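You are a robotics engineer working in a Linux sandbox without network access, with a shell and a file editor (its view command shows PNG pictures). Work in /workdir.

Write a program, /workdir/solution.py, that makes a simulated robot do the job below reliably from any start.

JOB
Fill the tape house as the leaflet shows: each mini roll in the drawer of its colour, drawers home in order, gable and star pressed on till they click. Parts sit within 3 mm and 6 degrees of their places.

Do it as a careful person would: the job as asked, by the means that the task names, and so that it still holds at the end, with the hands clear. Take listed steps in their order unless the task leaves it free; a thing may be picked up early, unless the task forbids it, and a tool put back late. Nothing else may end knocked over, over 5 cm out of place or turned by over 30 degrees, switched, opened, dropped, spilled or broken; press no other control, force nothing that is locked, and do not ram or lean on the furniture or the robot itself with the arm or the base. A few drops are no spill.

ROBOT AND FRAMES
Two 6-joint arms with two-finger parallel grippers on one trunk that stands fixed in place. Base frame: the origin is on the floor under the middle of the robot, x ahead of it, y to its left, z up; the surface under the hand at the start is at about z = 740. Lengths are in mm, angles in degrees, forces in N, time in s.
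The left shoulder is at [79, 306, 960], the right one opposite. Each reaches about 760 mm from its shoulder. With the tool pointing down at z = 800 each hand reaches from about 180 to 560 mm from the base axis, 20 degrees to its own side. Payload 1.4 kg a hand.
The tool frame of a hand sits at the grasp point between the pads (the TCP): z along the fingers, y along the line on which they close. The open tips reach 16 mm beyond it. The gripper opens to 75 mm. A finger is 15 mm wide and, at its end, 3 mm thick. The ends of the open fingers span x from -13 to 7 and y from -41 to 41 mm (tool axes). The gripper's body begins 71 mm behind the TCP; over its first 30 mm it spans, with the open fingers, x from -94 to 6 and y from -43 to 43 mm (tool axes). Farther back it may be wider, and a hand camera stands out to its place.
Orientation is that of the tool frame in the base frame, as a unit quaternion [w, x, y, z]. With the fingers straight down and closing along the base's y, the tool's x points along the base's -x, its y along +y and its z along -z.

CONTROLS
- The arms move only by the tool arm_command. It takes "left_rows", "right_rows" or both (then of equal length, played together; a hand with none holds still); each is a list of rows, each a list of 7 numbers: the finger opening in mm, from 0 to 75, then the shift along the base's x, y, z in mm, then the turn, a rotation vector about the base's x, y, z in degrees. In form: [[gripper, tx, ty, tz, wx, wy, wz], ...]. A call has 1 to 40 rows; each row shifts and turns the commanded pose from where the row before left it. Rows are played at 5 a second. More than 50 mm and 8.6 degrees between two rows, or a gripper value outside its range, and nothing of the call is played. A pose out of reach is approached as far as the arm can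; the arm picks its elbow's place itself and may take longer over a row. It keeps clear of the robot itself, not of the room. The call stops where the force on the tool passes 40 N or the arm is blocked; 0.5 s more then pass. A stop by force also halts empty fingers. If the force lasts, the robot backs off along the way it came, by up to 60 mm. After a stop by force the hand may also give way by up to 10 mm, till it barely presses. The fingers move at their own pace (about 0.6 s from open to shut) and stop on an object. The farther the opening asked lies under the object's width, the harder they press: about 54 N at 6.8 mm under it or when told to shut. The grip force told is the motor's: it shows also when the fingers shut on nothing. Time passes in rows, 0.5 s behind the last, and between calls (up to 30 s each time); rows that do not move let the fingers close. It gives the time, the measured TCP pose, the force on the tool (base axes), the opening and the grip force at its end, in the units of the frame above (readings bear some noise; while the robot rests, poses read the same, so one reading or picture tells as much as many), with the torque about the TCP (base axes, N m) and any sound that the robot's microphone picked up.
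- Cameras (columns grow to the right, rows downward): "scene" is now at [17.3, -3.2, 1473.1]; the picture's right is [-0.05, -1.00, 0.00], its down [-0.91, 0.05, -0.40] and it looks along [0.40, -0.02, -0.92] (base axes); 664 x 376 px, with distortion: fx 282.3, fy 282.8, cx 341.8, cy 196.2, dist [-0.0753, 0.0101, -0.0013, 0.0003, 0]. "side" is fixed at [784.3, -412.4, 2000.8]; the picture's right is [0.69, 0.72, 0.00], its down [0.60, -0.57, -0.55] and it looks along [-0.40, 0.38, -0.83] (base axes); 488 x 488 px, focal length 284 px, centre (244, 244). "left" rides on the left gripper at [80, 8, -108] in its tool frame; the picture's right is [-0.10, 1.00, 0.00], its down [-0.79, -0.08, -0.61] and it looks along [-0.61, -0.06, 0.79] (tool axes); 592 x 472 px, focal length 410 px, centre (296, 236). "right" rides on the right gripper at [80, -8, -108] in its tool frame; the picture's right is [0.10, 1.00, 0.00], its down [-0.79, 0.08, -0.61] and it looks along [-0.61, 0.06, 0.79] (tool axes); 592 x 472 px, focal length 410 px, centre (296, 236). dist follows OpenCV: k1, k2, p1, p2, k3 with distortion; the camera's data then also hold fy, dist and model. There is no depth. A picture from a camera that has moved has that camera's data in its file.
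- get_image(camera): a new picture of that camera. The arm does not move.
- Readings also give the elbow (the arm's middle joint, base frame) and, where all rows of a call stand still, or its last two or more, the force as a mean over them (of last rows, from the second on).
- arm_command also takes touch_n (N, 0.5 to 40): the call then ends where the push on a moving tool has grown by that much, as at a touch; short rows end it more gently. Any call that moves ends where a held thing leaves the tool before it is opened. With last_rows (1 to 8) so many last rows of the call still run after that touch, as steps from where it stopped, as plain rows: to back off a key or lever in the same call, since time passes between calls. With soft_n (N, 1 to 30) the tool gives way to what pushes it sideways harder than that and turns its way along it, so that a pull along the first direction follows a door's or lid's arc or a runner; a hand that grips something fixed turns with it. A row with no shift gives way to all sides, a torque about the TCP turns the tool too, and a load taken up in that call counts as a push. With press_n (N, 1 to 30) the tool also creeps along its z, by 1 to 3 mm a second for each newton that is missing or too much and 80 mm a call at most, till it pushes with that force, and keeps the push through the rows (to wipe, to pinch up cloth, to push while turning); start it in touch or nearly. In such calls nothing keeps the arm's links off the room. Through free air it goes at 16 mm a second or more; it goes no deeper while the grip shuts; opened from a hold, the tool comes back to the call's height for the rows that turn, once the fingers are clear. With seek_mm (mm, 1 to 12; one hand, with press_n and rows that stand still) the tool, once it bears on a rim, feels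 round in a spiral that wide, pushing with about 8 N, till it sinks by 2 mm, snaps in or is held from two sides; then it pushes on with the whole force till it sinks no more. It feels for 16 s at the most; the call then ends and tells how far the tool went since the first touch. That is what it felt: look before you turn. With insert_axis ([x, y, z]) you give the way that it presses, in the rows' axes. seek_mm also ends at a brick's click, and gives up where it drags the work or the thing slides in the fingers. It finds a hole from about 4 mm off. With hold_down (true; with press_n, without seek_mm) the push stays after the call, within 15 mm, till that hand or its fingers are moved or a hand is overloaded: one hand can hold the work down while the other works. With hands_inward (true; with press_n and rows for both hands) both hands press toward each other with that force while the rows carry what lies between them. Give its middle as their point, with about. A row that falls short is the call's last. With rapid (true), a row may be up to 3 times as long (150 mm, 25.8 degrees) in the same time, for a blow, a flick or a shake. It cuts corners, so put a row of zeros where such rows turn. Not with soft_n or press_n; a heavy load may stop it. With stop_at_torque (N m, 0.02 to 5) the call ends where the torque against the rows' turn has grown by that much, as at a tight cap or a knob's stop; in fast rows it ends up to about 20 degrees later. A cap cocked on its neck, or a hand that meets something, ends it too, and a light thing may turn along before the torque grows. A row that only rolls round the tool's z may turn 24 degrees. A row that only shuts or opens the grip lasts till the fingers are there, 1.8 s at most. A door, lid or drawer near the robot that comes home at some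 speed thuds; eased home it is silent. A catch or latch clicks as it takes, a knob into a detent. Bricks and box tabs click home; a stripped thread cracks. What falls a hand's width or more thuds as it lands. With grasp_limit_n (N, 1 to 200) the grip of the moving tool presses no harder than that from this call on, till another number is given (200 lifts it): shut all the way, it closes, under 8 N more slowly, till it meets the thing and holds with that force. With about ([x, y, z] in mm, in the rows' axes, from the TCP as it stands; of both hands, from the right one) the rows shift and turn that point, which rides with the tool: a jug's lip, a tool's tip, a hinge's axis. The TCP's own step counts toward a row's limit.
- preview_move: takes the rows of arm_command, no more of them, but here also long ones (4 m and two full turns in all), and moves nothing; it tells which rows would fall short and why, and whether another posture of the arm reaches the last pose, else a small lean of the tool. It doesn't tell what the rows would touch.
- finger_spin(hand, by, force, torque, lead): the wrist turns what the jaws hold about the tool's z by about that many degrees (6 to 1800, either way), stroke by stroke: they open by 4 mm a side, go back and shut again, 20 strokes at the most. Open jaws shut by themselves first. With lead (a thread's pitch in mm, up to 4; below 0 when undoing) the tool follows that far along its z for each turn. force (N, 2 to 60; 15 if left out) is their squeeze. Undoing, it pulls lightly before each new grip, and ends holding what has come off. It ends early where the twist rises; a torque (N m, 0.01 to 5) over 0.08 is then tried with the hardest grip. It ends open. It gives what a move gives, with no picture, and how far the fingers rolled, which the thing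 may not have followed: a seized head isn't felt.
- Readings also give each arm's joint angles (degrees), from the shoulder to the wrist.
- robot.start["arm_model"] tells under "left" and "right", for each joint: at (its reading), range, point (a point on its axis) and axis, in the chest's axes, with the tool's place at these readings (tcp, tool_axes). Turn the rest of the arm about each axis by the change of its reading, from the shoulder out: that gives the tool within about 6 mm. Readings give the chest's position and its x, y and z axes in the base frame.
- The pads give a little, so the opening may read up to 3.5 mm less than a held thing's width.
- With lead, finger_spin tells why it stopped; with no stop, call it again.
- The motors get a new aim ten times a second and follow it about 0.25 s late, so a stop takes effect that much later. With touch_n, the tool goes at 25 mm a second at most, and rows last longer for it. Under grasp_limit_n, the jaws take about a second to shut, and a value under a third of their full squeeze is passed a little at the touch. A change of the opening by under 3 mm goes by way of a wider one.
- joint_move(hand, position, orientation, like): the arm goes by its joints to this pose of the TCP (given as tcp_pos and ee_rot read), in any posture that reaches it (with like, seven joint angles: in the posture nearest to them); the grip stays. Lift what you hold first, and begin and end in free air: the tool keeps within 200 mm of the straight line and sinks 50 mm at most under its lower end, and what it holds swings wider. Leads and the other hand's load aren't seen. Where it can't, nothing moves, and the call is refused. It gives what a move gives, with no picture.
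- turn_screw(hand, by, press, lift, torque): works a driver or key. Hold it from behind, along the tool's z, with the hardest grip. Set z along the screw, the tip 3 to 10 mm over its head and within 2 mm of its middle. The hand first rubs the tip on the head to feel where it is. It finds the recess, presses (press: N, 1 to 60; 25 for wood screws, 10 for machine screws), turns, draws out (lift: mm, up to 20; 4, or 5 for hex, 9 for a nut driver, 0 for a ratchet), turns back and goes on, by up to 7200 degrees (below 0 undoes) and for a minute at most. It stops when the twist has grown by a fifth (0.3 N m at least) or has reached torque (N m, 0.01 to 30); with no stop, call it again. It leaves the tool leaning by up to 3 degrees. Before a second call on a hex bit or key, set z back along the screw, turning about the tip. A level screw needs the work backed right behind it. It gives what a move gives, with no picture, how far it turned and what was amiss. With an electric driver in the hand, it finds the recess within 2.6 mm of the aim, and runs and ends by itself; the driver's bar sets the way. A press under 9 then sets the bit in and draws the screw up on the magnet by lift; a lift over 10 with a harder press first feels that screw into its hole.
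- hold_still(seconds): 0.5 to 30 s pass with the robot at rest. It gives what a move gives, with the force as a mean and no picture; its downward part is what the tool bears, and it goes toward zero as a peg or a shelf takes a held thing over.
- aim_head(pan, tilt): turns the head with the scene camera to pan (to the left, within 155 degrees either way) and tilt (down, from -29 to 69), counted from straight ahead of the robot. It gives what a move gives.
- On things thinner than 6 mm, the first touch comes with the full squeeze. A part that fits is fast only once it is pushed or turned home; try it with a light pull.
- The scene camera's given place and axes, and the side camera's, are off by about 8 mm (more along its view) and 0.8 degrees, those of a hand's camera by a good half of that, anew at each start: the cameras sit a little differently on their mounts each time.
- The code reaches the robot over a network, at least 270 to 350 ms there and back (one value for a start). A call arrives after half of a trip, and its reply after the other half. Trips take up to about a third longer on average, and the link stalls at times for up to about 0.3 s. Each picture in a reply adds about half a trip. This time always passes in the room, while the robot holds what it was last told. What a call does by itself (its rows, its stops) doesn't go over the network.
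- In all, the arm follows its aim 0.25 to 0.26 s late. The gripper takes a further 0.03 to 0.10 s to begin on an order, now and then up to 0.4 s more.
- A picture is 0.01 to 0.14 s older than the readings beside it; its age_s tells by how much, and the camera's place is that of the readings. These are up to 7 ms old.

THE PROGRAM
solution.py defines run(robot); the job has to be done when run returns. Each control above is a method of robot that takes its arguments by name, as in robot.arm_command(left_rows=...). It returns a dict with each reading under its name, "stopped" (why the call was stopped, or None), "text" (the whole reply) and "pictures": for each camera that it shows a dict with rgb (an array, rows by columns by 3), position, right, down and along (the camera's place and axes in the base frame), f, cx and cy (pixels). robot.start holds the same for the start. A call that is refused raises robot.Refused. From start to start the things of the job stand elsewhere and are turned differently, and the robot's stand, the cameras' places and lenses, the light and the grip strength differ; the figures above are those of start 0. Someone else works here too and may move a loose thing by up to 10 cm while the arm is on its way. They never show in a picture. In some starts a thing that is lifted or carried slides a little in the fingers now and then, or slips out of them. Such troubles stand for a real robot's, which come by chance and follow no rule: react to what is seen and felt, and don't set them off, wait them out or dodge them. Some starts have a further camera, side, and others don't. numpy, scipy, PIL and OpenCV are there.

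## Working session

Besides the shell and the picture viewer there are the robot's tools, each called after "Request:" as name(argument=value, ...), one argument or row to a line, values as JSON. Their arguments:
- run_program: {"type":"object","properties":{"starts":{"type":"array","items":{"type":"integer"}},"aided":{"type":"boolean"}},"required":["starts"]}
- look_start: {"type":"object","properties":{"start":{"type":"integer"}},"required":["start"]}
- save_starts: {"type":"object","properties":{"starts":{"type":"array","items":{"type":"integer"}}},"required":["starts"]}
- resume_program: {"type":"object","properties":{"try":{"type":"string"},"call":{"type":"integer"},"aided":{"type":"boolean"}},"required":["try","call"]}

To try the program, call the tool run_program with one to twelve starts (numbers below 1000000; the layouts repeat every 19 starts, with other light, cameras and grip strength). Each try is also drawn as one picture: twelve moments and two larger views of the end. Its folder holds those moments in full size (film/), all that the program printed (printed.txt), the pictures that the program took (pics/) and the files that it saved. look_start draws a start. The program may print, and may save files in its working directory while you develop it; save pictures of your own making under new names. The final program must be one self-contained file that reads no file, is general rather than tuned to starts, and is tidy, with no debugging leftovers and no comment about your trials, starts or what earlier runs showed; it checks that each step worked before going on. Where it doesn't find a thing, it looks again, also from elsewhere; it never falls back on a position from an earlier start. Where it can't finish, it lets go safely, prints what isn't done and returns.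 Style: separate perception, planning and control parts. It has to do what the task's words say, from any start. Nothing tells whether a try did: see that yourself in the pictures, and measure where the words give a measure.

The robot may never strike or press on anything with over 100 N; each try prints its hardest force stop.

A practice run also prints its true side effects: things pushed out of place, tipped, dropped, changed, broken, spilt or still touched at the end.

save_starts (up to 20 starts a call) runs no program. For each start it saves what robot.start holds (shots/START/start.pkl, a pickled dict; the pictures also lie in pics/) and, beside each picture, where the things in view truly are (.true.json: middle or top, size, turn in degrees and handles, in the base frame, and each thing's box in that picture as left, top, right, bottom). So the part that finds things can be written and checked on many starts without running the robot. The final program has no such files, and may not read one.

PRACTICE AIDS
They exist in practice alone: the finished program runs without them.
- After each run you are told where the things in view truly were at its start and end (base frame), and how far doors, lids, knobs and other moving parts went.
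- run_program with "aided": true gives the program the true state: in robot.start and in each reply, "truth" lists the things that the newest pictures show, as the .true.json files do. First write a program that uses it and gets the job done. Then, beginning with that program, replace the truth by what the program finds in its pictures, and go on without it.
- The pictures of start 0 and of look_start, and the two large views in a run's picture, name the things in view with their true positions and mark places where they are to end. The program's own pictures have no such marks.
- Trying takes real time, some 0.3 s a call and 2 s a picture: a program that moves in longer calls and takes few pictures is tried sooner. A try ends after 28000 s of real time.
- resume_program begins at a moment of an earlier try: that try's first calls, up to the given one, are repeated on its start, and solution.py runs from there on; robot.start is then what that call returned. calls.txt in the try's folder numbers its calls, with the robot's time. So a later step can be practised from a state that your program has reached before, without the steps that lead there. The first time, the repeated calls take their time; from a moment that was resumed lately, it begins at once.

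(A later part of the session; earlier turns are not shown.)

```bash
cd /workdir/dev; sed -n 1,192p src/50_world.py
```

```text
# =============================================================================
# Perception: the things on the table, followed from picture to picture
# =============================================================================

LEAST_SUPPORT = {ROLL: 0.52, DRAWER: 0.46, HOUSE: 0.48, FULL_HOLDER: 0.5, FULL_BLOCK: 0.4, LEAFLET: 0.75,
                 HOLDER: 0.4, BLOCK: 0.4, GABLE: 0.4, STAR: 0.4}
LIFTED = (ROLL, DRAWER, GABLE, STAR)
LOST = 5  # A thing that has been missed so often is looked for.
TABLE_SPOTS = box(np.arange(215, 830, 25), np.arange(-725, 726, 25), [TABLE + 12])


class View:
    """A picture, the arm that took it, and the things that have been recognised in it."""

    def __init__(self, world, arm, picture, leniency):
        self.world, self.arm, self.picture, self.leniency = world, arm, picture, leniency
        self.found = []

    def hands(self):
        back = inverse(self.arm.camera)
        return [part for arm in self.world.arms for part in hand_parts(back @ arm.pose, arm.opening)]

    def screens(self, but=()):
        back = inverse(self.arm.camera)
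        return self.hands() + [(thing.shape, back @ thing.pose) for thing in self.world.things
                               if thing not in but and not thing.missed]

    def guess(self, thing):
        return inverse(self.arm.camera) @ thing.pose

    def rates(self, thing):
        """A thing's step in its own frame, as the camera sees it, for a unit of each unknown."""
        return step_map(inverse(thing.pose)) @ (thing.rates() - self.arm.rates() - self.arm.mount_rates())

    def doubt(self, thing):
        return self.world.estimate.doubt(self.rates(thing))

    def measurement(self, thing, sighting):
        rates, miss, noise = sighting.measurement(self.guess(thing))
        return rates @ self.rates(thing), miss, noise

    def coverage(self, thing):
        """About how many pixels of a thing's edges lie in the picture."""
        points = carry(self.guess(thing), thing.shape.points[::3])
        inside = self.picture.sees(points, ()) & (points[:, 2] < SIGHT + 100)
        return thing.shape.solids.radius * (inside * self.picture.focal / points[:, 2]).mean()

    def white(self):
        """The tint of the table, which is nearly grey."""
        points = carry(inverse(self.arm.camera), TABLE_SPOTS)
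        points = points[self.picture.sees(points, self.screens())]
        colours = self.picture.at(self.picture.rgb, self.picture.pixels(points)) if len(points) else np.zeros((0, 3))
        colours = colours[colours.max(axis=1) < 250]
        return np.median(-np.diff(np.log(colours + 8.0)), axis=0) if len(colours) > 10 else np.zeros(2)

    def tint(self, sighting):
        colour = sighting.colour()
        return None if colour is None else -np.diff(colour) - self.white

    def allowance(self, sighting):
        """How much support a small part may lack, the more if its colour is too full for wood or for the table."""
        tint = self.tint(sighting) if sighting.shape in SMALL else None
        return 0.0 if tint is None else np.clip(np.linalg.norm(tint) - 0.45, self.leniency, 0.14)


class World:
    """Keeps the list of things, and brings it up to date with each picture."""

    def __init__(self):
        self.estimate = Estimate()
        self.arms, self.things, self.spare_slots = [], [], []
        self.unseen = np.ones(len(TABLE_SPOTS))
        self.rims = {}

    def create(self, shape):
        slot = self.spare_slots.pop() if self.spare_slots else self.estimate.add(np.zeros(6), np.zeros(6))
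        self.things.append(Thing(shape, self.estimate, slot))
        return self.things[-1]

    def remove(self, thing):
        for borne in self.borne_by(thing):
            self.remove(borne)
        self.things.remove(thing)
        self.spare_slots.append(thing.slot)

    def borne_by(self, bearer):
        return [thing for thing in self.things if thing.bearer is bearer]

    def family(self, thing):
        """A thing and all that it bears."""
        return [thing, *(member for borne in self.borne_by(thing) for member in self.family(borne))]

    def shows(self, thing):
        """Whether the last picture showed a thing, or else the part that stands in it."""
        return any(member.sighting for member in (self.family(thing) if thing.shape in (HOLDER, BLOCK) else [thing]))

    def sought_as(self, thing):
        """The shape by which a thing is found anew."""
        full = [shape for shape, (stand, _, _) in STANDS.items() if stand is thing.shape]
        return full[0] if full and self.borne_by(thing) else thing.shape

    def of(self, shape):
        return [thing for thing in self.things if thing.shape is shape]

    def observe(self, arm, picture, wanted=(), leniency=0.0):
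        """Follows the known things in a picture, and searches it for missed things and for the wanted shapes."""
        view = View(self, arm, picture, leniency)
        arm.forget_wander()
        for thing in self.things:
            thing.sighting = None
        sizes = {thing: view.coverage(thing) * (0.3 if thing.shape in SMALL and thing.root.shape is HOUSE else 1)
                 for thing in self.things}
        for thing in sorted(self.things, key=sizes.get, reverse=True):
            if sizes[thing] > 3:
                self.follow(view, thing)
        missed = [self.sought_as(thing) for thing in self.things if thing.missed and not thing.bearer]
        for shape in FINDERS:
            if shape in (*wanted, *missed):
                self.discover(view, shape)
        if wanted and not any(thing.name for thing in self.things):
            self.note_rim(view)
        if wanted:
            points = carry(inverse(arm.camera), TABLE_SPOTS)
            self.unseen *= 1 - 0.8 * plainness(points) * covered(picture, points, view.screens())
        for thing in list(self.things):
            doubtful = thing.missed >= min(3, thing.seen) or self.inside_rims(thing.pose[:3, 3]) < 0
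            if thing in self.things and doubtful and not (thing.name or thing.bearer):
                self.remove(thing)
        return view

    def note_rim(self, view):
        side = view.arm.chain.side
        rim = find_rim(view.picture, view.arm.camera, view.picture.silhouettes(view.hands(), 12), side)
        if rim[0] > max(4.0, 0.7 * self.rims.get(side, [0])[0]):
            self.rims[side] = rim

    def inside_rims(self, points):
        """How far points are from the table's sides, beyond which there may be walls."""
        ways = [side * (offset + slant * points[..., 0] - points[..., 1])
                for side, (_, offset, slant) in self.rims.items()]
        return np.min(ways + [np.full(points.shape[:-1], 1000.0)], axis=0)

    def calibrate(self, arm, picture):
        """Learns how the camera sits on its mount, from where the empty fingers show."""
        shape = joined(*((FINGERS[side], shift(y=side * arm.opening / 2)) for side in FINGERS))
        rates = -step_map(inverse(arm.pose)) @ arm.mount_rates()
        guess = inverse(arm.mount)
        sighting = Sighting(picture, shape, guess, self.estimate.doubt(rates), ())
        if sighting.support > 0.4:
            own, miss, noise = sighting.measurement(guess)
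            self.estimate.absorb(own @ rates, miss, noise)
        return sighting.support > 0.4

    def follow(self, view, thing):
        shape = self.sought_as(thing)
        guess, doubt = view.guess(thing), view.doubt(thing)
        screens = view.screens(but=self.family(thing) if shape in STANDS else [thing])
        if np.trace(doubt[:2, :2]) > 14.0 ** 2:
            return
        sighting = Sighting(view.picture, shape, guess, doubt, screens)
        if sighting.share < 0.18 and len(sighting.shown) < (30 if thing.bearer else 70):
            return
        least, held = LEAST_SUPPORT[shape], thing.root in self.arms
        plain = (sighting.share > 0.45 or len(sighting.shown) > 150) and sighting.distance < 0.85 * SIGHT
        if (plain or held) and sighting.support < least + 0.15:
            leeway = thing.apparent(thing.play) + (0, 0, 2.5 * (thing.root is thing), 0, 0, 0)
            second = Sighting(view.picture, shape, guess, doubt + np.diag(leeway ** 2), screens)
            if second.support > least and (second.support > sighting.support + 0.1
                                           or second.balance > sighting.balance + 0.25):
                sighting = second
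                thing.loosen(thing.play)
        if thing.bearer in self.arms and thing.shape in LIFTED and sighting.support < thing.last_support - 0.08:
            sighting = self.slipped_sighting(view, thing, sighting)
        lopsided = sighting.balance < 0.4 * least and (thing.shape in SMALL or sighting.support < least + 0.05)
        stowed = shape is DRAWER and thing.root.shape is HOUSE
        allowance = max((0.12 + thing.faintness) * (plain or held), 0.18 * stowed, view.allowance(sighting))
        if sighting.support < least - allowance or lopsided:
            thing.missed += plain
            return
        if thing.shape is HOUSE and not thing.name:
            twin = Sighting(view.picture, HOUSE, FINDERS[HOUSE].twins(sighting.pose)[1], doubt, screens)
            thing.side_votes[::2] += [one.support * one.evidence for one in (sighting, twin)]
            if thing.side_votes[2] > 1.1 * thing.side_votes[0]:
                return self.remove(thing)
        if self.estimate.surprise(*view.measurement(thing, sighting)) > 30:
            if not plain and not held:
                return
            self.estimate.loosen(view.arm.slot[ArmModel.WANDER], 2 * ArmModel.WANDER_SPREAD)
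            thing.loosen(thing.play / 4 + floating(0.3, 0.3) * bool(thing.bearer))
        self.accept(view, thing, sighting)
```

```bash
cd /workdir/dev; cat src/66_steps.py; grep -n "blind" src/*.py | cut -c1-150
```

```text
# =============================================================================
# Planning: the steps of the job
# =============================================================================

WORK_ZONE = Shape([box((-205, 95), (-150, 150), (0, 30))], 50.0)
WORK_PLACE = upright(440.0, 20.0, TABLE, 0.0)


def astray(places):
    """How far poses of the house are from those at which both arms can work on it."""
    middles = (places @ shift(42.0))[..., :2, 3] - (WORK_PLACE @ shift(42.0))[:2, 3]
    return np.linalg.norm(middles * (1.0, 0.7), axis=-1) + 2.0 * np.abs(yaw_of(places))


def displacement(shape, places, home):
    """How far the corners of a shape are from where they would be at its home, at the most."""
    corners = box(*shape.bulk.bounds.T)
    return np.linalg.norm(carry(places, corners) - carry(home, corners), axis=-1).max(axis=-1)


def handy(world, house, thing):
    """Whether a small part could be taken with the house anywhere about its work place."""
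    grasps, places = GRASPS[thing.shape], shift(*grid((0, 25), (-20, 20))) @ WORK_PLACE
    for arm in world.arms:
        space = Space(world, arm, ignore=world.family(house))
        space.obstacles += [(HOUSE, place) for place in places] * bool(thing.pose[0, 3] > 560)
        if np.isfinite(landing_costs(space, thing.pose @ np.array([grasp.seat for grasp in grasps]), grasps)).any():
            return True
    return False


def plan_house_slide(world, house):
    """A slide that brings the house nearer to its work place, or else one after which it can be gripped."""
    holds = list(itertools.product(world.arms, GRASPS[HOUSE]))
    choices = shoves(world, house, WORK_PLACE)
    return (plan_slide(world, house, [choice for choice in choices if choice[0].width], astray, 12.0)
            or plan_slide(world, house, choices, lambda places: awkwardness(places, holds), 3.0))


def plan_fetching(world, thing, ignore=()):
    """A way to draw a small part nearer with the fingers' very tips."""
    choices = list((core_hooks if thing.shape is ROLL else wall_pinches)(thing, outward(world, thing)))
    return (plan_slide(world, thing, choices, lambda places: remoteness(world, places), 10.0, ignore)
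            or plan_slide(world, thing, choices, lambda places: remoteness(world, places, 0.0), 20.0, ignore))


def barriers(world, thing):
    """The things that bar the way to a small part, each with the zone that it has to leave. A filled house is last."""
    small = [other for other in world.things if other.shape in SMALL and not other.bearer and other is not thing
             and gap(other.pose, thing.pose) < 150 and graspable(world, other)]
    large = sorted((other for other in world.things if other.shape in (HOUSE, HOLDER, BLOCK)),
                   key=lambda other: len(world.borne_by(other)) * (2 if other.shape is HOUSE else 1))
    for ignore in (*([other] for other in small + large), small + large):
        ignored = [member for other in ignore for member in world.family(other)]
        moves = [Move(cost, arm, grasp, thing.pose) for arm in world.arms
                 for cost, grasp in takeable(world, arm, thing.pose, GRASPS[thing.shape], ignored)]
        move = min(moves, key=lambda move: move.cost, default=None) or plan_fetching(world, thing, ignore)
        if move:
            way = swept(world, thing, move, 100.0)
            for other in sorted(ignore, key=lambda other: -intrusion([way], other.shape, other.pose[None])[0])[:2]:
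                yield other, way


def plan_aside(world, thing, zones):
    """A slide that takes a large thing out of some zones, and not far from its home."""
    def score(places):
        return 3.0 * intrusion(zones, thing.shape, places) + 0.2 * displacement(thing.shape, places, thing.home)

    return plan_slide(world, thing, shoves(world, thing, thing.home), score, 5.0)


def plan_clearing(world, thing, shunned):
    """A way to lift a small part to a free place outside the shunned shapes."""
    return plan_carry(world, thing, *free_places(world, thing, shunned))


def landings(world, arm, goals):
    """For each goal of a load, the best tool pose and its cost. What the hand cannot undo of a swing, the table does."""
    thing, grasp = arm.load, arm.grasp
    swing, shares = to_step(thing.place @ grasp.seat), np.linspace(1.0, 0.0, 5)
    seats = grasp.seat @ inverse(np.array([from_step(share * swing) for share in shares]))
    heights = carry(seats @ thing.place, thing.shape.skin)[..., 2].min(axis=1) - thing.shape.skin[:, 2].min()
    tools, space = goals @ (shift(z=-heights) @ seats)[:, None], Space(world, arm, ignore=world.family(thing))
    costs = np.array([landing_costs(space, row, [grasp] * len(goals)) for row in tools])
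    costs += 4.0 * np.linalg.norm(swing[3:]) * (1 - shares[:, None])
    return tools[costs.argmin(axis=0), np.arange(len(goals))], costs.min(axis=0)


def plan_setting_down(world, arm):
    """A place for what an arm holds, or None: a free one for a small part, and else the stand that it came from."""
    stands = [thing.pose @ seat for stand, part, seat in STANDS.values() if part is arm.load.shape
              for thing in world.of(stand)]
    goals, costs = (stands[0] @ turn("z", (0.0, 180.0)), 0.0) if stands else free_places(world, arm.load, [])
    costs = costs + landings(world, arm, goals)[1]
    return goals[costs.argmin()] if np.isfinite(costs).any() else None


def insertion_cost(world, arm, house, drawer):
    cubby, side = CUBBIES[drawer.name], arm.chain.side
    stages = np.array([entering(cubby, side, *stage) for stage in (BEFORE_CUBBY, *sum(glides(cubby), ()))])
    pushes = cubby @ shift(np.array([5.0, -45.0])) @ PUSHING_SEAT
    tools = house.pose @ np.vstack([stages @ STOWING_GRASP.seat, pushes, [cubby @ CHECKING_SEATS[side]]])
    room = Space(world, arm, ignore=world.family(house) + world.family(drawer)).room(tools, 60.0).min()
    return strain(arm, tools).max() + 3.0 * max(0.0, 8.0 - room) if room > 2.0 else np.inf


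def plan_stowing(world, house, drawer):
    """The cost and the arm for taking a drawer into its cubby."""
    options = [(cost + insertion_cost(world, arm, house, drawer), arm) for arm in world.arms
               for cost, _ in takeable(world, arm, drawer.pose, [STOWING_GRASP], world.family(drawer))]
    return min(options, key=lambda option: option[0], default=(np.inf, None))


def at_station(house, drawer):
    return (np.abs((inverse(house.pose) @ drawer.pose)[:2, 3] - (-105, 0)) < (30, 70)).all()


def plan_station(world, house, drawer):
    """A way to set a drawer down before the house, ready to be put in, or else turned toward that."""
    x, y, yaw = grid((-80, -92, -105, -120), (-60, 0, 60), np.arange(-180, 180, 15))
    goals = house.pose @ upright(x, y, 0, yaw)
    others = placed(thing for thing in world.things if thing.root is not drawer)
    free = room_among(others, carry(goals, DRAWER.skin)) > 12
    taking = np.min([landing_costs(Space(world, arm, world.family(drawer)), goals @ STOWING_GRASP.seat,
                                   [STOWING_GRASP] * len(goals)) for arm in world.arms], axis=0)
    costs = np.minimum(2.0 * taking, 100.0) + np.abs(yaw) + np.abs(y) / 10 + (x + 120) / 3
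    return plan_carry(world, drawer, goals[free], costs[free])


def plan_drop(world, roll, drawer):
    """A way to carry a roll to just above a drawer's rim."""
    goals = drawer.pose @ OVER_RIM @ turn("z", np.arange(-180.0, 180.0, 20.0))
    return plan_carry(world, roll, goals, np.zeros(len(goals)), [g for g in GRASPS[ROLL] if g.cost <= tilt_cost(30)])


def off_aim(roll):
    return (roll.place - ROLL_AIM)[:2, 3]


def centred(roll, allowed):
    return not roll.missed and np.linalg.norm(off_aim(roll)) < allowed


def plan_centring(world, roll):
    """An arm and two poses in the drawer's frame: with a fingertip in a roll's core, and with the roll drawn to its aim."""
    drawer, way = roll.bearer, -np.r_[off_aim(roll) + (0.01, 0.0), 0.0]
    way /= np.linalg.norm(way)
    tips = turn("z", np.arange(0.0, 360.0, 15.0)) @ dipped(pointing(0.0, 28.0), 19.5, 4.5)[0]
    seats, options = shift(*roll.place[:2, 3]) @ tips, []
    for arm in world.arms:
        space = Space(world, arm, ignore=world.family(drawer))
        costs = landing_costs(space, drawer.pose @ seats, [Grasp(seat, 0.0, 20.0) for seat in seats])
        costs += np.abs(arm.solve(drawer.pose @ seats) - arm.joints).max(axis=1) / 3
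        options.append((costs.min(), arm, costs.argmin()))
    cost, arm, best = min(options, key=lambda option: option[0])
    sunk = carry(tips[best], HOOK_POINTS)
    sunk = sunk[sunk[:, 2] < 19.5] * (1, 1, 0)
    free = (np.sqrt(CORE ** 2 - (sunk ** 2).sum(axis=1) + (sunk @ way) ** 2) - sunk @ way).min()
    return (arm, seats[best], ROLL_AIM @ pose(free * way) @ tips[best]) if np.isfinite(cost) else None


def mounting_seats(part):
    """Where a gable or a star may sit on its bearer; the star may face either way."""
    return np.array([GABLE_SEAT] if part.shape is GABLE else [STAR_SEAT, STAR_SEAT @ turn("z", 180.0)])


def mounting_strains(part, bearer):
    """For each of its seats, the worst strain on the arm that lowers a held part onto it."""
    goals = bearer.pose @ shift(z=np.array([[0.0], [PEG + 22.0]])) @ mounting_seats(part)
    return strain(part.bearer, goals @ inverse(part.place)).max(axis=0)


def plan_mounting(world, part, bearer):
    goals = bearer.pose @ mounting_seats(part)
    return plan_carry(world, part, goals, np.zeros(len(goals)))


def plan_offering(world, part, bearer):
    """A slide of the stand after which its part is easier to take with a grasp that can also mount it."""
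    stand, holds = part.bearer, []
    for arm, goal in itertools.product(world.arms, bearer.pose @ mounting_seats(part)):
        holds += [(arm, grasp._replace(seat=part.place @ grasp.seat, cost=cost))
                  for cost, grasp in takeable(world, arm, goal, GRASPS[part.shape], [part])]

    def score(places):
        return awkwardness(places, holds) + displacement(stand.shape, places, stand.pose) / 20

    return plan_slide(world, stand, shoves(world, stand, stand.pose), score, 3.0) if holds else None


def mounting_cost(world, part, bearer):
    """How hard it is to put a part on its bearer, from its stand or from the hand that holds it."""
    if part.bearer in world.arms:
        return mounting_strains(part, bearer).min()
    move = plan_mounting(world, part, bearer)
    return move.cost if move else np.inf


def plan_making_room(world, house, part, bearer):
    """A slide of the house to where a part is easier to mount on it."""
    goals, costs = shift(*grid((0, -25, -50), (0, -40, 40, -80, 80, 115))) @ house.pose, []
    for goal in goals:
        way = gap(goal, house.pose)
        with house.supposed(goal):
            costs.append(min(500.0, mounting_cost(world, part, bearer)) + way / 10)

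    def score(places):
        return np.array(costs)[gap(places[:, None], goals).argmin(axis=1)]

    return plan_slide(world, house, [(grasp, goals) for grasp in GRASPS[HOUSE]], score, 20.0)


def out_of_place(places, home):
    """How far poses are from a home, as a share of what may pass."""
    return np.maximum(gap(places, home) / 28.0, np.abs(wrap(yaw_of(places) - yaw_of(home))) / 16.0)


def plan_return(world, stand, ignore=()):
    """A slide of a stand to its home, or to where a square push takes it there, or else as near as a grip gets it."""
    home = stand.home

    def score(places):
        x, y = (inverse(home) @ places)[:, :2, 3].T
        return np.maximum(x, -0.3 * x) + np.abs(y) + 2.0 * np.abs(wrap(yaw_of(places) - yaw_of(home)))

    x, y, yaw = grid(np.arange(-40, 9, 8), (-16, 0, 16), np.arange(-20, 21, 5))
    near = shift(x, y) @ home @ turn("z", yaw)
    return (plan_slide(world, stand, shoves(world, stand, home), score, 4.0, ignore)
            or plan_slide(world, stand, [(grasp, near) for grasp in GRASPS[stand.shape]],
                          lambda places: 100.0 * out_of_place(places, home), 20.0, ignore))


def plan_witness(world, arm, target, other, busy):
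    """A tool pose from which an arm sees a target from its front, clear of the other arm at some poses; or None."""
    yaws, tilts, ways = grid(np.arange(-90.0, 91.0, 15.0), (30.0, 40.0, 50.0), np.arange(220.0, 350.0, 25.0))
    spots = carry(arm.mount, np.c_[np.zeros(len(ways)), -0.2 * ways, ways])
    tools = target @ pointing(yaws, tilts) @ shift(*-spots.T)
    space = Space(world, arm)
    space.obstacles += [part for tool in busy for part in arm_parts(other, tool, other.opening)]
    costs = strain(arm, tools) + np.abs(yaws + 35.0 * arm.chain.side) / 2 + np.abs(tilts - 42) / 2 + ways / 3
    costs[space.room(tools, MAX_OPENING) < 26] = np.inf
    return tools[costs.argmin()] if np.isfinite(costs).any() else None
src/60_routes.py:98:    def blind(self, tools, heights=0.0):
src/64_moves.py:129:    costs = strain(space.arm, tools) + 40.0 * space.blind(tools)
src/64_moves.py:130:    costs[(space.arm.solve(tools)[:, 2] < bends) | space.blind(tools, sights)] = np.inf
src/75_skills.py:59:        if grasp.width and thing.shape is not HOUSE and not Space(arm.world, arm, [thing]).blind(arm.pose[None])[0]:
src/75_skills.py:115:        if not Space(arm.world, arm).blind(arm.pose[None])[0]:
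```

```bash
cd /workdir/dev; sed -n '770,802p' ../runs/032_start149/notes.txt | cut -c1-220; tail -12 ../runs/032_start149/calls.txt | cut -c1-250; python3 s11.py ../runs/032_start149 | tail; sed -n 66,80p ../runs/032_start149/notes.txt | cut -c1-200
```

```text
[718 1289] slide gable's rest Move(left c26 w16 tilt35 tw-18@-5 -> [532. 354.] yaw1 [])
[720 1295]    see gable's rest 0.70/0.57 m0
[721 1298]    str err [ 0.9 -0.7  0.6 -0.1  0.1  0.1] w74.8 
[722 1298]    see gable's rest 0.71/0.53 m0
[723 1301]    str err [ -6.8  -0.6 -18.8  -0.2   2.2  -0.3] w74.8 
[724 1301]    see gable's rest 0.64/0.75 m0
[725 1303]    str err [-1.7 -0.6 -0.6 -0.1  0.4 -0.1] w74.8 
[726 1303]    see gable's rest 0.69/0.70 m0
[726 1303] clasp left gable's rest Grasp(w16 tilt35)
[730 1314] release left
[732 1317]    str err [-1.8 -1.9  1.7 -0.1  0.  -0.2] w74.8 
[733 1317]    see gable's rest 0.73/0.54 m0
[733 1317] pick left gable Grasp(w16 tilt30)
[735 1325]    see gable 0.74/0.59 m0 [-0.2 -0.2  0.  -0.1  0.3  0. ]
[736 1328]    str err [-0.8  2.8  0.9 -0.2 -0.4 -0. ] w36.0 
[737 1328]    see gable 0.55/0.61 m0 [-0.2 -0.2  0.  -0.1  0.3 -0. ]
[738 1330]    nudge [-0.2  2.3  2.4] -> [-2.3 -0.3 -3.4] J [1, 2, 3, 4, 5, 6]
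[739 1330]    see gable 0.71/0.77 m0 [-0.2 -0.2  0.  -0.1  0.3  0. ]
[739 1330] clasp left gable Grasp(w16 tilt30)
[741 1335]    str err [-1.3 -0.6 -4.7  0.1  0.4 -0.1] w15.5 
[742 1335]    see gable 0.67/0.75 m0 [-0.1  0.8  2.   0.8  0.1  0.3]
[742 1335] run
[743 1338] !! the left arm stopped: stopped in row 8 (left hand): the held thing left the tool; the commanded pose is now the measured one
[744 1339] mount gable house
[744 1339] !! the gable has fallen
[744 1339] mount gable house
[744 1339] !! the gable has fallen
[744 1339] mount gable house
[744 1339] !! the gable has fallen
[744 1339] mount gable house
[744 1339] !! the gable has fallen
[744 1339] GIVE UP 
734 1324.7 s arm_command
735 1325.1 s get_image
736 1328.0 s arm_command
737 1328.4 s get_image
738 1330.3 s arm_command
739 1330.7 s get_image
740 1333.0 s arm_command
741 1334.7 s arm_command
742 1335.0 s get_image
743 1338.1 s arm_command
744 1339.2 s arm_command
745 1343.7 s arm_command
028_start128 755 [(43, 'r', 10, (33.6, 22.9), 17.5, 0.1, 'ght hand): the held thing left the tool;')] T []
028_start129 859 [(324, 'r', 14, (33.6, 25.3), 3.5, 0.0, 'ght hand): the held thing left the tool;')] T []
030_start130 259 [(157, 'l', 7, (47.4, 20.4), 48.3, 0.1, '')] T [(157, 'drawer', 42), (173, 'drawer', 90), (190, 'drawer', 90), (207, 'drawer', 90), (224, 'drawer', 90), (241, 'drawer', 90), (257, 'drawer', 90)]
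030_start135 797 [(534, 'r', 4, (47.6, 21.7), 48.4, 0.1, '')] T []
030_start139 855 [] T [(364, 'i roll', 35)]
031_start130 62 [] T [(1, 'drawer', 50)]
032_start141 272 [(153, 'r', 3, (59.4, 22.6), 60.1, 0.5, '')] T []
032_start142 857 [(626, 'l', 18, (47.6, 20.7), 21.4, 0.0, 'eft hand): the held thing left the tool;')] T []
032_start143 881 [(332, 'l', 5, (47.9, 21.8), 46.6, 22.4, '')] T []
032_start149 746 [(52, 'r', 20, (47.6, 23.1), 48.2, 0.1, ''), (743, 'l', 16, (15.5, 48.4), 0.0, 0.1, 'ft hand): the held thing left the tool; ')] T []
[68 135] release left
[70 138]    str err [ 0.   0.1 -0.9 -0.   0.1  0.1] w54.7 
[71 138]    see green roll 0.62/1.00 m0
[71 138] slide house Move(left c4 w56 tilt15 tw0@1 -> [440.  20.] yaw0 [])
[73 145]    see house 0.67/0.61 m0
[74 148]    str err [-1.9 -3.  -7.2  0.4  0.7 -0. ] w74.8 
[75 148]    see house 0.66/0.59 m0
[76 151]    str err [ -3.5   2.  -32.    1.2   1.9   0. ] w74.8 
[77 151]    see house 0.64/0.58 m0
[78 154] !! the left arm stopped: stopped in row 5 (left hand): the force on the tool passed its limit at 40 N (the readings are from after the stop); the commanded pose is now the measured one
[78 154] stow red
[78 154] slide house Move(left c5 w56 tilt30 tw0@2 -> [440.  20.] yaw0 [])
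[81 157]    see house 0.64/0.52 m0
[82 162]    str err [-1.  -2.5 17.2 -0.4 -1.1 -0.3] w74.8 
[83 162]    see house 0.70/0.42 m0
```

```bash
cd /workdir/dev; cat src/70_control.py; cat src/20_shapes.py
```

```text
# =============================================================================
# Control: moving a soft arm with friction in its joints
# =============================================================================

class Trouble(Exception):
    """A step did not go as planned."""


class NoWay(Trouble):
    """No clear way was found; nothing has moved."""


def required(plan, what):
    if plan is None:
        raise Trouble(f"there is no way to {what}")
    return plan


class Arm(ArmModel):
    """Moves one arm. Each joint is aimed ahead of its path by what its friction holds it back."""

    DRAG = np.array([0.26, 0.21, 0.42, 0.41, 0.34, 0.39]) + ArmModel.BACKLASH
    DRAG_BY_LOAD = np.array([0.0, 0.07, 0.0, 0.0, 0.0, 0.0])
    SAG = np.array([0.0, 0.0, 0.14, 0.06, 0.0, 0.0])
    SCATTER = np.array([0.09, 0.2, 0.3, 0.24, 0.14, 0.13])
    STIFFNESS = np.radians([80.0, 80.0, 80.0, 15.0, 10.0, 10.0])  # N m for each degree

    def __init__(self, robot, name, world):
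        super().__init__(name, np.round(robot.start["chest position"]), world.estimate)
        self.robot, self.world = robot, world
        self.clicked = False
        self.take(robot.start)
        self.aim = self.joints
        self.tool_from_camera = inverse(camera_of(robot.start["pictures"][name])) @ self.chain.tool(self.joints)
        self.aim_error = Estimate()
        self.aim_error.add(np.zeros(6), floating(0.7, 0.1))
        self.grip = MAX_OPENING
        self.load = self.grasp = None
        self.mishaps = []  # Tool poses at which something has failed.
        world.arms.append(self)

    def take(self, reply):
        joints = np.delete(reply[f"{self.name}_joint angles"], 2)
        self.read(self.chain.sharpen(joints, reply[f"{self.name}_tcp_pos"]), reply[f"{self.name}_gripper_width"])
        self.clicked |= "snap" in reply.get("heard", "")

    def play(self, aims, grip=None, **options):
        """Plays joint aims, one to a row, with one opening or one for each, and returns the reply."""
        grips = np.broadcast_to(self.grip if grip is None else grip, len(aims)).tolist()
        self.grip = grips[-1]
        targets = self.chain.tool(np.vstack([self.aim, aims]))
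        rows = []
        for before, after, opening in zip(targets, targets[1:], grips):
            step = np.r_[after[:3, 3] - before[:3, 3], turn_vector(after[:3, :3] @ before[:3, :3].T)]
            parts = math.ceil(max(np.linalg.norm(step[:3]) / 49.5, np.linalg.norm(step[3:]) / 8.5, 1))
            rows += [[float(opening), *(step / parts).tolist()]] * parts
        for first in range(0, len(rows), 40):
            try:
                reply = self.robot.arm_command(**{f"{self.name}_rows": rows[first:first + 40]}, **options)
            except self.robot.Refused as refusal:
                raise Trouble(f"a move of the {self.name} arm was refused: {refusal}") from refusal
            for arm in self.world.arms:
                arm.take(reply)
            if reply["stopped"] or "out of reach" in reply["text"]:
                self.aim = self.joints
                self.aim_error.loosen(np.arange(6), floating(5.0, 0.8))
                self.mishaps.append(self.frames(aims[-1])[-1])
                raise Trouble(f"the {self.name} arm stopped: {reply['stopped'] or 'out of reach'}")
        self.aim = aims[-1]
        return reply

    def paced(self, tools, speed):
        """The joint angles along a path of tool poses, one for each row, eased in and out."""
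        joints = self.solve(tools)
        if slack(joints + (0, 0, 6, 0, 0, 0)).min() < -6.0:
            raise NoWay("a pose is out of reach")
        joints = unstretched(joints)
        ways = np.linalg.norm(np.diff(tools[:, :3, 3], axis=0), axis=1)
        turns = np.linalg.norm(turn_vector(tools[1:, :3, :3] @ tools[:-1, :3, :3].swapaxes(1, 2)), axis=1)
        swings = np.abs(np.diff(joints, axis=0)).max(axis=1)
        slowing = (speed / (35.0 + 7.0 * (joints[1:, 2] - 21.0))).clip(1)  # A stretched arm sways.
        progress = np.r_[0.0, np.cumsum(slowing * np.maximum(ways, 5.5 * np.maximum(turns, swings)) + 1e-6)]
        ease = 2 + (speed > 100)
        rows = np.arange(math.ceil(5 * progress[-1] / speed) + ease - 1)
        steps = np.minimum(np.minimum(rows + 1, len(rows) - rows), ease)
        marks = np.cumsum(np.r_[steps, np.zeros(3 * (joints[-1, 2] < 40))]) / steps.sum() * progress[-1]
        return np.stack([np.interp(marks, progress, column) for column in joints.T], axis=1)

    @property
    def angles(self):
        """The joints' readings without their backlash."""
        return self.joints - self.BACKLASH * self.heading

    def led(self, path):
        """The aims that draw the joints along a path. A joint with no way to go keeps its aim."""
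        aims, last = [self.aim], self.angles
        for joints, load in zip(path, self.chain.loads(path)):
            moving = np.abs(joints - last) > 0.03
            lead = (self.DRAG + self.DRAG_BY_LOAD * np.abs(load)) * np.sign(joints - last) - self.SAG
            aims.append(np.where(moving, joints + lead, aims[-1]))
            last = np.where(moving, joints, last)
        return np.array(aims[1:])

    def nudge(self, goal, spot, lever):
        """A small correction by as few joints as will do, as each one that moves comes to rest a little off.

        What counts is the place of a spot in the tool's frame, and the turn at a lever's length.
        """
        centred = step_map(pose(-carry(self.pose, spot)))
        weights = np.repeat([1.0, np.radians(lever)], 3)
        rates = weights[:, None] * (centred @ self.chain.twists(self.frames(self.joints)))
        miss = weights * (centred @ step_map(self.pose) @ to_step(inverse(self.pose) @ goal))
        options = []
        for chosen in itertools.product((0, 1), repeat=6):
            step = np.linalg.lstsq(rates * chosen, miss, rcond=0.02)[0]
            scatter = (rates * chosen * self.SCATTER) ** 2
            options.append((((rates @ step - miss) ** 2).sum() + scatter.sum() + 0.02 * step @ step, step))
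        step = min(options[1:], key=lambda option: option[0])[1]
        self.move(unstretched(self.angles + np.outer((0.5, 1.0, 1.0), step)))

    def follow(self, tools, speed=200.0, grip=None, **options):
        return self.move(self.paced(tools, speed), grip, **options)

    def move(self, path, grip=None, touching=False, **options):
        before = self.aim
        reply = self.play(self.led(path), grip, **options)
        if touching:
            self.aim_error.loosen(np.arange(6), floating(1.5, 0.5))
        else:
            self.check_aim(path[-1], self.aim != before)
        return reply

    def check_aim(self, goal, moved):
        """Rows are relative, so the robot's aim is known only from where free moves come to rest."""
        frames = self.chain.frames(self.aim)
        rates = np.linalg.solve(self.chain.twists(frames), step_map(pose(frames[-1][:3, 3])))
        rates[:, 3:] = rates[:, 3:] @ frames[-1][:3, :3]
        self.aim_error.absorb(rates[moved], (self.angles - goal)[moved], np.diag((1.5 * self.SCATTER[moved]) ** 2))
        self.aim = self.aim + rates @ self.aim_error.mean
        self.aim_error.loosen(np.arange(6), floating(0.12, 0.04))
        self.aim_error.mean[:] = 0.0

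    def levers(self, spot):
        """The torque (N m) on each joint for a newton along each axis at a spot."""
        return np.degrees(step_map(pose(-spot)) @ self.chain.twists(self.frames(self.joints)))[:3] / 1000

    def press(self, tool, spot, force):
        """Bears down on a spot with the tool at a pose, and lets up. Each joint is aimed past it by what it gives."""
        levers = -self.levers(spot)[2]
        lead = force * levers / self.STIFFNESS + self.DRAG * np.tanh(levers / 0.03)
        self.aim_error.loosen(np.arange(6), floating(1.5, 0.5))
        return self.play(self.solve(tool) + np.outer((0.1, 0.25, 0.45, 0.65, 0.85, 1, 1, 1, 0.6, 0.2, 0.05), lead))

    def wipe(self, tool, spot, force):
        """Slides to a pose, bearing down lightly on a spot."""
        levers, way = self.levers(spot), self.solve(tool) - self.angles
        heading = (levers @ way)[:2] / np.linalg.norm((levers @ way)[:2])
        down, along = -force * levers[2] / self.STIFFNESS, 0.5 * force * heading @ levers[:2] / self.STIFFNESS
        self.aim_error.loosen(np.arange(6), floating(0.5, 0.2))
        return self.play(self.angles - self.SAG + down + np.outer(np.arange(8) / 7, way)
                         + np.outer((0, 0.5, 1, 1, 1, 1, 1, 1), along + self.DRAG * np.tanh(way / 0.08)))

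    def straight(self, *goals, speed=80.0, **options):
        corners = [self.pose, *goals]
        return self.follow(np.concatenate([between(a, b, 6) for a, b in zip(corners, goals)]), speed, **options)

    @property
    def other(self):
        return next(arm for arm in self.world.arms if arm is not self)

    def travel(self, goal, grip=None, speed=200.0, alone=True, may_back_out=True):
        """Moves clear of all things. Where there is little room, the fingers open only at the goal."""
        if alone:
            self.other.park()
        space, widest = Space(self.world, self, with_other_hand=True), max(grip or 0.0, self.opening)
        for opening, room in ((widest, 12.0), (self.opening, 12.0), (self.opening, 4.0)):
            tools = route(space, self.pose, goal, opening, room)
            if tools is not None:
                self.follow(tools, speed, grip if opening == widest else None)
                return None if opening == widest else self.set_grip(grip)
        tools = way_out(space, self.opening) if may_back_out else None
        if tools is not None:
            self.follow(tools, 40.0, touching=True)
            return self.travel(goal, grip, speed, alone, may_back_out=False)
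        self.mishaps.append(goal)
        raise NoWay(f"the {self.name} arm finds no clear way")

    def set_grip(self, grip, **options):
        try:
            self.play([self.aim], grip, **options)
        except Trouble:  # The aim was out of reach, and has been reset.
            self.play([self.aim], grip, **options)

    def picture(self):
        """Takes a picture with the hand's camera, once the arm has come to rest."""
        for _ in range(5):
            before = self.pose
            reply = self.robot.get_image(camera=self.name)
            data = reply["pictures"][self.name]
            self.clicked |= "snap" in reply.get("heard", "")
            self.read(self.chain.solve(camera_of(data) @ self.tool_from_camera), self.opening)
            if np.linalg.norm((self.pose - before)[:3, 3]) < 3.5:
                break
            self.take(self.robot.hold_still(seconds=1.5))
        return Picture(data)

    def look(self, *wanted, leniency=0.0):
        return self.world.observe(self, self.picture(), wanted, leniency)

    def park(self):
        rest = upright(*self.chain.shoulder[:2], 1010.0, 12.0 * self.chain.side) @ shift(190.0) @ FINGERS_DOWN
        if np.abs(self.solve(rest) - self.joints).max() > 8:
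            try:
                self.travel(rest, alone=False)
            except Trouble:
                self.shy_away()
                self.travel(rest, alone=False)

    def shy_away(self):
        """Backs away from the other arm, by the first short way that is clear and that the robot allows."""
        for x, y, z in ((-25, 25, 0), (-35, 0, 0), (0, 35, 0), (-20, 20, -20), (0, 0, 30)):
            tools = between(self.pose, shift(x, y * self.chain.side, z) @ self.pose, 4)[1:]
            if Space(self.world, self).room(tools, self.opening).min() > 5.0:
                with contextlib.suppress(Trouble):
                    return self.play(self.solve(tools))
# =============================================================================
# The kit and the hand. A part's x runs from its front to its back; z = 0 is its foot.
# =============================================================================

TABLE = 740.0
TABLE_AREA = np.array([(180.0, -800.0), (900.0, 800.0)])
RIM_WIDTH = 12.0
MAX_OPENING = 75.0

# The leaflet's order: the upper row from left to right, then the lower row.
COLOURS = ("red", "white", "green", "yellow", "blue", "orange", "purple", "pink")
# Their full tints, as log(red / green) and log(green / blue).
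TINTS = np.array([(0.95, 0.10), (0.06, 0.08), (-0.44, 0.58), (0.24, 1.03),
                  (-0.27, -0.49), (0.6, 0.74), (0.34, -0.54), (0.55, -0.12)])
CUBBY_PITCH = 53.65
CUBBIES = {colour: shift(24.3, CUBBY_PITCH * (1.5 - k % 4), 53.65 if k < 4 else 22.1)
           for k, colour in enumerate(COLOURS)}
ROLL_SEAT = shift(z=4.5)
GABLE_SEAT = shift(28.0, 0.0, 93.3)
STAR_SEAT = shift(z=70.0)
GABLE_IN_HOLDER = shift(z=16.0)
STAR_IN_BLOCK = shift(z=18.0)
CORE = 10.85  # The radius of a roll's hole.
PEG = 10.0  # The length of the gable's pegs and of the star's tab.


def roll_shape():
    rings = ((17.5, 15.0, 32), (17.5, 0.7, 32), (13.2, 15.0, 16), (CORE, 15.0, 24))
    return Shape([], rounded=[prism(circle(17.5, 16), 2, (0, 15))],
                 lines=[ring_stroke(radius, (0, 0), 2, level, count) for radius, level, count in rings],
                 paint=prism(circle(17.5, 16), 2, (2.5, 7.5, 12.5)))


def drawer_shape():
    outer, inner, height = (-24, 24), (-21, 21), (0, 26)
    walls = [box((-24, -21), outer, height), box((21, 24), outer, height), box(inner, (-24, -21), height),
             box(inner, (21, 24), height), box(inner, inner, (0, 4.5))]
    knob = [prism(circle(5.4, 12, (0, 13)), 0, (-35.8, -29.3)), prism(circle(3.5, 6, (0, 13)), 0, (-29.3, -24))]
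    across = (-15, -8, 8, 15)
    return Shape(walls, 4.3, knob, [ring_stroke(5.5, (0, 13), 0, x, 12) for x in (-35.8, -29.3)],
                 bulk=[box(outer, outer, height), box((-36, -24), (-5.5, 5.5), (7.5, 18.5))],
                 paint=np.vstack([box(across, (-24, -21, 21, 24), (17, 22)), box((-24, -21, 21, 24), across, (17, 22)),
                                  box(across, across, [4.5])]))


def house_shape():
    sides = [-109.3, *(CUBBY_PITCH * k + edge for k in (-1.5, -0.5, 0.5, 1.5) for edge in (-24.8, 24.8)), 109.3]
    base, top = box((-1, 84.3), (-114.5, 114.5), (0, 22.1)), box((0, 56), (-114.7, 114.7), (81.3, 93.3))
    walls = [box((0, 48.4), sides[k:k + 2], (22.1, 81.3)) for k in range(0, 10, 2)]
    back, shelf = box((48.4, 52.4), (-109.3, 109.3), (22.1, 81.3)), box((0, 48.4), sides[1::7], (49.6, 53.65))
    holes = [ring_stroke(4.1, (28, y), 2, 93.3, 12) for y in (-60, 60)]
    band = outline_strokes(oblong((-108.9, 108.9), (2.8, 18.4)), 0, -1.0, 6.3)
    return Shape([base, top, back, shelf, *walls], 6.3, lines=holes + band,
                 bulk=[base, top, box((0, 52.4), (-109.3, 109.3), (22, 82))])


def gable_shape():
    board = prism([(-112.5, 0), (112.5, 0), (112.5, 6), (11, 70), (-11, 70), (-112.5, 6)], 0, (-8, 8))
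    marks = outline_strokes(oblong((-2.65, 2.65), (-5.25, 5.25)), 2, 70.0, 2.1)
    for face in (-8.0, 8.0):
        marks += [*outline_strokes([(-99, 3.7), (99, 3.7), (0, 66.7)], 0, face, 6.3),
                  ring_stroke(16.0, (0, 29.6), 0, face, 20)]
    pegs = [prism(circle(3.5, 6, (0, y)), 2, (-PEG, 0)) for y in (-60, 60)]
    return Shape([board], 6.3, lines=marks, bulk=[board, *pegs])


def star_shape():
    angles = np.radians(36 * np.arange(10))
    outline = np.c_[np.sin(angles), np.cos(angles)] * np.tile([[24.0], [11.4]], (5, 1)) + (0, 33)
    rays = [prism([outline[k - 1], outline[k], outline[k + 1], (0, 33)], 0, (-6, 6)) for k in range(0, 10, 2)]
    stem, tab = box((-6, 6), (-6.5, 6.5), (0, 33)), box((-2.3, 2.3), (-4.9, 4.9), (-PEG, 0))
    return Shape([*rays, stem], 2.7, bulk=[*rays, stem, tab])


def leaflet_shape():
    sheet = [(0, -210, 2.5), (0, 210, 2.5), (148.5, 210, 259.5), (148.5, -210, 259.5)]
    return Shape([np.array([*sheet, (150, -210, 0), (150, 210, 0)], float)],
                 lines=[stroke(sheet[k - 1], sheet[k], 7.0) for k in (0, 1, 2)])


def finger_shape(side):
    """One finger, with its pad in the plane y = 0. Its bulk runs straight from its tip to the gripper's far corner."""
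    profile = ((16, -4.5, 1.5), (3, -17, 3.85), (-11, -27, 6.35), (-50, -55, 22.5), (-62, -64, 23))
    sections = [box((back, 7), (0, side * thickness), [z]) for z, back, thickness in profile]
    solid = [box((1.03 * z - 21, 7), (0, side * thickness), [z]) for z, _, thickness in profile[1:]]
    pad = box((-8, 7), (0, side * 3.2), [16])
    outer = [(7, side * thickness, z) for z, _, thickness in profile]
    lines = [stroke(outer[0], outer[2], 1.5), stroke(outer[2], outer[3], 2.0),
             stroke((7, 0.4 * side, 16), (7, 1.1 * side, 16), 0.15)]
    return Shape([np.vstack(sections[:3]), np.vstack(sections[2:])], lines=lines,
                 bulk=[np.vstack([pad, *solid[:2]]), np.vstack(solid[1:])])


def joined(*parts):
    """Shapes, each with its shift, as one shape."""
    return Shape([carry(place, corners) for shape, place in parts for corners in shape.solids.corners],
                 lines=[(carry(place, shape.points), shape.directions) for shape, place in parts])


ROLL, DRAWER, HOUSE, GABLE, STAR = roll_shape(), drawer_shape(), house_shape(), gable_shape(), star_shape()
HOLDER = Shape([box((-30, 30), (-125, 125), (0, 16))], 6.3)
BLOCK = Shape([box((-25, 25), (-30, 30), (0, 18))], 3.1)
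FULL_HOLDER = joined((HOLDER, np.eye(4)), (GABLE, GABLE_IN_HOLDER))
FULL_BLOCK = joined((BLOCK, np.eye(4)), (STAR, STAR_IN_BLOCK))
STANDS = {FULL_HOLDER: (HOLDER, GABLE, GABLE_IN_HOLDER), FULL_BLOCK: (BLOCK, STAR, STAR_IN_BLOCK)}
LEAFLET = leaflet_shape()
SMALL = (ROLL, DRAWER)
NOUNS = {ROLL: "roll", DRAWER: "drawer", HOUSE: "house", GABLE: "gable", STAR: "star", HOLDER: "gable's rest",
         BLOCK: "star's block", LEAFLET: "leaflet"}
FINGERS = {side: finger_shape(side) for side in (1, -1)}
PALM = Shape([box((-70, 8), (-58, 58), (-100, -58))], 20.0)
WRIST = Shape([prism(circle(44, 8, (-44, 0)), 2, (-207, -80)), box((-15, 100), (-22, 22), (-137, -92))], 50.0)


def hand_parts(tool, opening):
    """The shapes of a gripper, each with its pose."""
    return [(PALM, tool), *((FINGERS[side], tool @ shift(y=side * opening / 2)) for side in FINGERS)]
```

```bash
cd /workdir/dev; cat r9.py; cat r10.py | head -40; grep -n "stow blue" -A75 ../runs/032_start146/notes.txt | cut -c1-190 | head -110
```

```text
# r9.py NNN: per run, mean true offsets of drawers and rolls after they were pushed home (aided runs)
from r1 import *
import glob
for run in sorted(glob.glob('../runs/%s_start*'%sys.argv[1])):
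    S=series(run);D=[];R=[]
    for i in range(8):
        rows=[x[3] for x in S if ('l',i) in x[3] and x[3]['l',i][0]>-5]
        D.append('%.0f'%np.mean([r['l',i][0] for r in rows[-8:]]) if rows else '.')
        o=[r['m',i]-r['l',i] for r in rows if ('m',i) in r]
        R.append('%.1f,%.1f'%tuple(np.mean(o,0))+'*'*int(np.linalg.norm(np.mean(o,0))>2.5) if o else '.')
    print(run.split('start')[1],'D',*D,'R',*R)
# r10.py run a b : commands and their results
from m2 import *
import sys
L=logs(sys.argv[1])
for k in range(int(sys.argv[2]),min(len(L),int(sys.argv[3])+1)):
    n,kw,d=L[k]
    if n!='arm_command': continue
    side='left' if 'left_rows' in kw else 'right';R=np.array(kw[side+'_rows'])
    x=[l[:170] for l in d['text'].split('\n') if not l.startswith(('left_','right_','chest','head','t:'))]
    print(k,f"{side[0]} n={len(R)} g={R[0,0]:.0f} d={R[:,1:].sum(0).round(1)} tcp={d[side+'_tcp_pos']} J={np.delete(d[side+'_joint angles'],2)} w={d[side+'_gripper_width']}",*x)
462:[450 790] stow blue
463-[450 790] pick right blue roll Grasp(w35 tilt30)
464-[453 798]    see blue roll 0.67/1.00 m0
465-[454 801]    str err [-1.4  0.  -2.8 -0.4  0.3  0. ] w54.5 
466-[455 801]    see blue roll 0.66/1.00 m0
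467-[456 803]    str err [-2.4  0.2 -3.7 -0.2  0.4  0. ] w54.5 
468-[457 803]    see blue roll 0.70/1.00 m0
469-[458 805]    nudge [-1.8  0.2 -3. ] -> [-0.8 -1.1 -2.9] J [1, 2, 3, 4, 5, 6]
470-[459 805]    see blue roll 0.70/1.00 m0
471-[459 805] clasp right blue roll Grasp(w35 tilt30)
472-[461 810]    str err [-0.6 -0.9 -1.4  0.2  0.3  0. ] w33.4 
473-[462 810]    see blue roll 0.64/0.92 m0 [-0.   0.   0.4 -0.7 -0.2 -0. ]
474-[462 810] drop_in right blue drawer
475-[464 814]    see blue drawer 0.71/0.82 m0 blue roll 0.61/0.92 m0 [-0.   0.   0.4 -0.8 -0.2 -0. ]
476-[465 816]    str err [-1.6  0.4  0.1 -0.   0.2 -0.3] w33.4 
477-[466 816]    see blue drawer 0.73/0.73 m0 blue roll 0.61/0.92 m0 [-0.  -0.1  0.4 -0.9 -0.2 -0. ]
478-[467 819]    nudge [-2.   0.5  0.2] -> [-0.5  1.4 -0.4] J [1, 2, 3, 4, 5, 6]
479-[468 819]    see blue drawer 0.70/0.74 m0 blue roll 0.62/0.92 m0 [-0.1 -0.1  0.4 -1.  -0.2 -0. ]
480-[469 821]    nudge [-0.3  1.4 -0.5] -> [0.  0.4 0.1] J [1, 2, 3, 4, 5, 6]
481-[470 821]    see blue drawer 0.70/0.76 m0 blue roll 0.63/0.92 m0 [-0.1 -0.2  0.5 -1.1 -0.2  0. ]
482-[470 821] release right
483-[472 824]    str err [-0.1 -1.   0.4  0.1 -0.3 -0.2] w50.4 
484-[473 824]    see blue drawer 0.64/1.00 m0 blue roll 0.69/0.70 m0 [-1.3  0.4  0.1  0.1  0.   0. ]
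485-[473 824]    off_aim [-1.3  0.4]
486-[473 824] pick right blue drawer Grasp(w48 tilt33)
487-[475 831]    see blue drawer 0.57/0.93 m0
488-[476 834]    str err [-1.8 -0.5 -1.5 -0.4  0.4  0.1] w68.6 
489-[477 834]    see blue drawer 0.47/1.00 m0
490-[478 836]    nudge [-2.9 -0.1 -1.8] -> [ 0.8  0.4 -1.7] J [1, 2, 3, 4, 5, 6]
491-[479 836]    see blue drawer 0.51/1.00 m0
492-[479 836] clasp right blue drawer Grasp(w48 tilt33)
493-[481 840]    str err [ 0.7 -0.3  0.1 -0.1 -0.3 -0. ] w47.5 
494-[482 840]    see blue drawer 0.45/0.86 m0 [ 0.7 -0.1 -0.1 -0.1  1.   0.1]
495-[482 840] approach
496-[484 847]    see house 0.56/0.36 m0 blue drawer 0.55/0.88 m0 [ 0.4 -0.  -2.8 -0.4  5.1  0.2]
497-[485 850]    str err [-2.2 -0.  -1.9 -0.1  0.3  0.2] w47.3 
498-[486 850]    see house 0.56/0.40 m0 blue drawer 0.50/0.87 m0 [ 0.3  0.  -2.8 -0.3  5.1  0.3]
499-[486 850] run
500-[487 852]    str err [-1.7 -1.8 -3.3 -0.6  0.2  0.3] w47.3 
501-[488 852]    see house 0.69/0.37 m0 blue drawer 0.49/0.87 m0 [ 0.3  0.  -2.8 -0.2  5.2  0.4]
502-[489 854]    nudge [-1.5 -1.8 -3.4] -> [2.  2.  1.8] J [1, 2, 3, 4, 5, 6]
503-[490 854]    see house 0.65/0.37 m0 blue drawer 0.51/0.87 m0 [ 0.3  0.  -2.8 -0.2  5.2  0.4]
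504-[491 857]    nudge [2.5 1.8 1.7] -> [ 0.7 -1.  -0.7] J [1, 2, 3, 4, 5, 6]
505-[492 857]    see house 0.65/0.36 m0 blue drawer 0.54/0.87 m0 [ 0.2  0.  -2.8 -0.2  5.2  0.4]
506-[493 859]    str err [-1.1 -0.9 -2.9 -0.6  0.   0.2] w47.3 
507-[494 859]    see house 0.59/0.35 m0 blue drawer 0.48/0.87 m0 [ 0.2  0.  -2.8 -0.2  5.2  0.5]
508-[494 859]    feel (5.0, 1.0, 4.5, 4.0) -> 3.4 [4.4 1.1]
509-[495 862]    str err [-1.4  1.5  0.4 -0.1 -0.   0.3] w47.3 
510-[496 862]    see house 0.63/0.35 m0 blue drawer 0.52/0.87 m0 [ 0.2  0.  -2.8 -0.2  5.2  0.5]
511-[496 862]    feel (5.0, 1.0, -2.0, -1.0) -> 3.8 [ 0.3 -0.2]
512-[497 870]    str err [-2.7  1.6  0.6 -0.   0.   0.2] w47.3 
513-[498 870]    see house 0.62/0.35 m0 blue drawer 0.54/0.88 m0 [ 0.1 -0.  -2.8 -0.2  5.2  0.5]
514-[498 870]    feel (16.0, 0.35, -1.0, -0.5) -> 13.8 [ 0.6 -0.5]
515-[499 875]    str err [-1.5  0.  -0.3 -0.2 -0.4  0.1] w47.3 
516-[500 875]    see house 0.65/0.34 m0 blue drawer 0.52/0.66 m0 [ 0.   0.  -2.8 -0.1  5.2  0.5]
517-[500 875]    feel (25.0, 0.0, 0.75, 0.5) -> 24.1 [ 0.9 -0.2]
518-[500 875] release right
519-[501 877] push_home right house blue drawer
520-[502 880]    str err [-1.1  1.1  0.3  0.5 -0.  -0.2] w59.5 
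521-[504 882]    see house 0.61/0.46 m0
522-[505 886]    str err [-5.3 -1.8 -2.  -1.3  0.6  0.9] w26.6 
523-[506 888]    str err [ 1.1  0.8 -0.1 -0.2  0.1  0.4] w26.3 
524-[507 891]    str err [-0.1 -2.1 -3.5 -0.6 -0.2  0.2] w70.1 
525-[508 891]    see house 0.72/0.47 m0 blue drawer 0.50/0.35 m0 [ 0.  -0.   0.1  0.   0.2  0.4]
526-[508 891] stow orange
527-[508 891] carry_out orange drawer Move(right c40 w48 tilt15 tw0@0 -> [358.  85.] yaw-2 [])
528-[508 891] pick right orange drawer Grasp(w48 tilt15)
529-[510 897]    see orange drawer 0.60/1.00 m0
530-[511 900]    str err [ 0.2  0.3  0.2  0.2 -0.1  0.1] w68.3 
531-[512 900]    see orange drawer 0.60/1.00 m0
532-[512 900] clasp right orange drawer Grasp(w48 tilt15)
533-[514 904]    str err [ 1.5  0.7  1.4  0.1 -0.4  0. ] w47.7 
534-[515 904]    see orange drawer 0.63/0.95 m0 [ 1.1  0.   2.2 -0.   0.   0. ]
535-[515 904] set_down right
536-[518 911]    str err [-0.4 -0.3 -0.8 -0.   0.2  0.1] w47.7 
537-[518 911] release right
```

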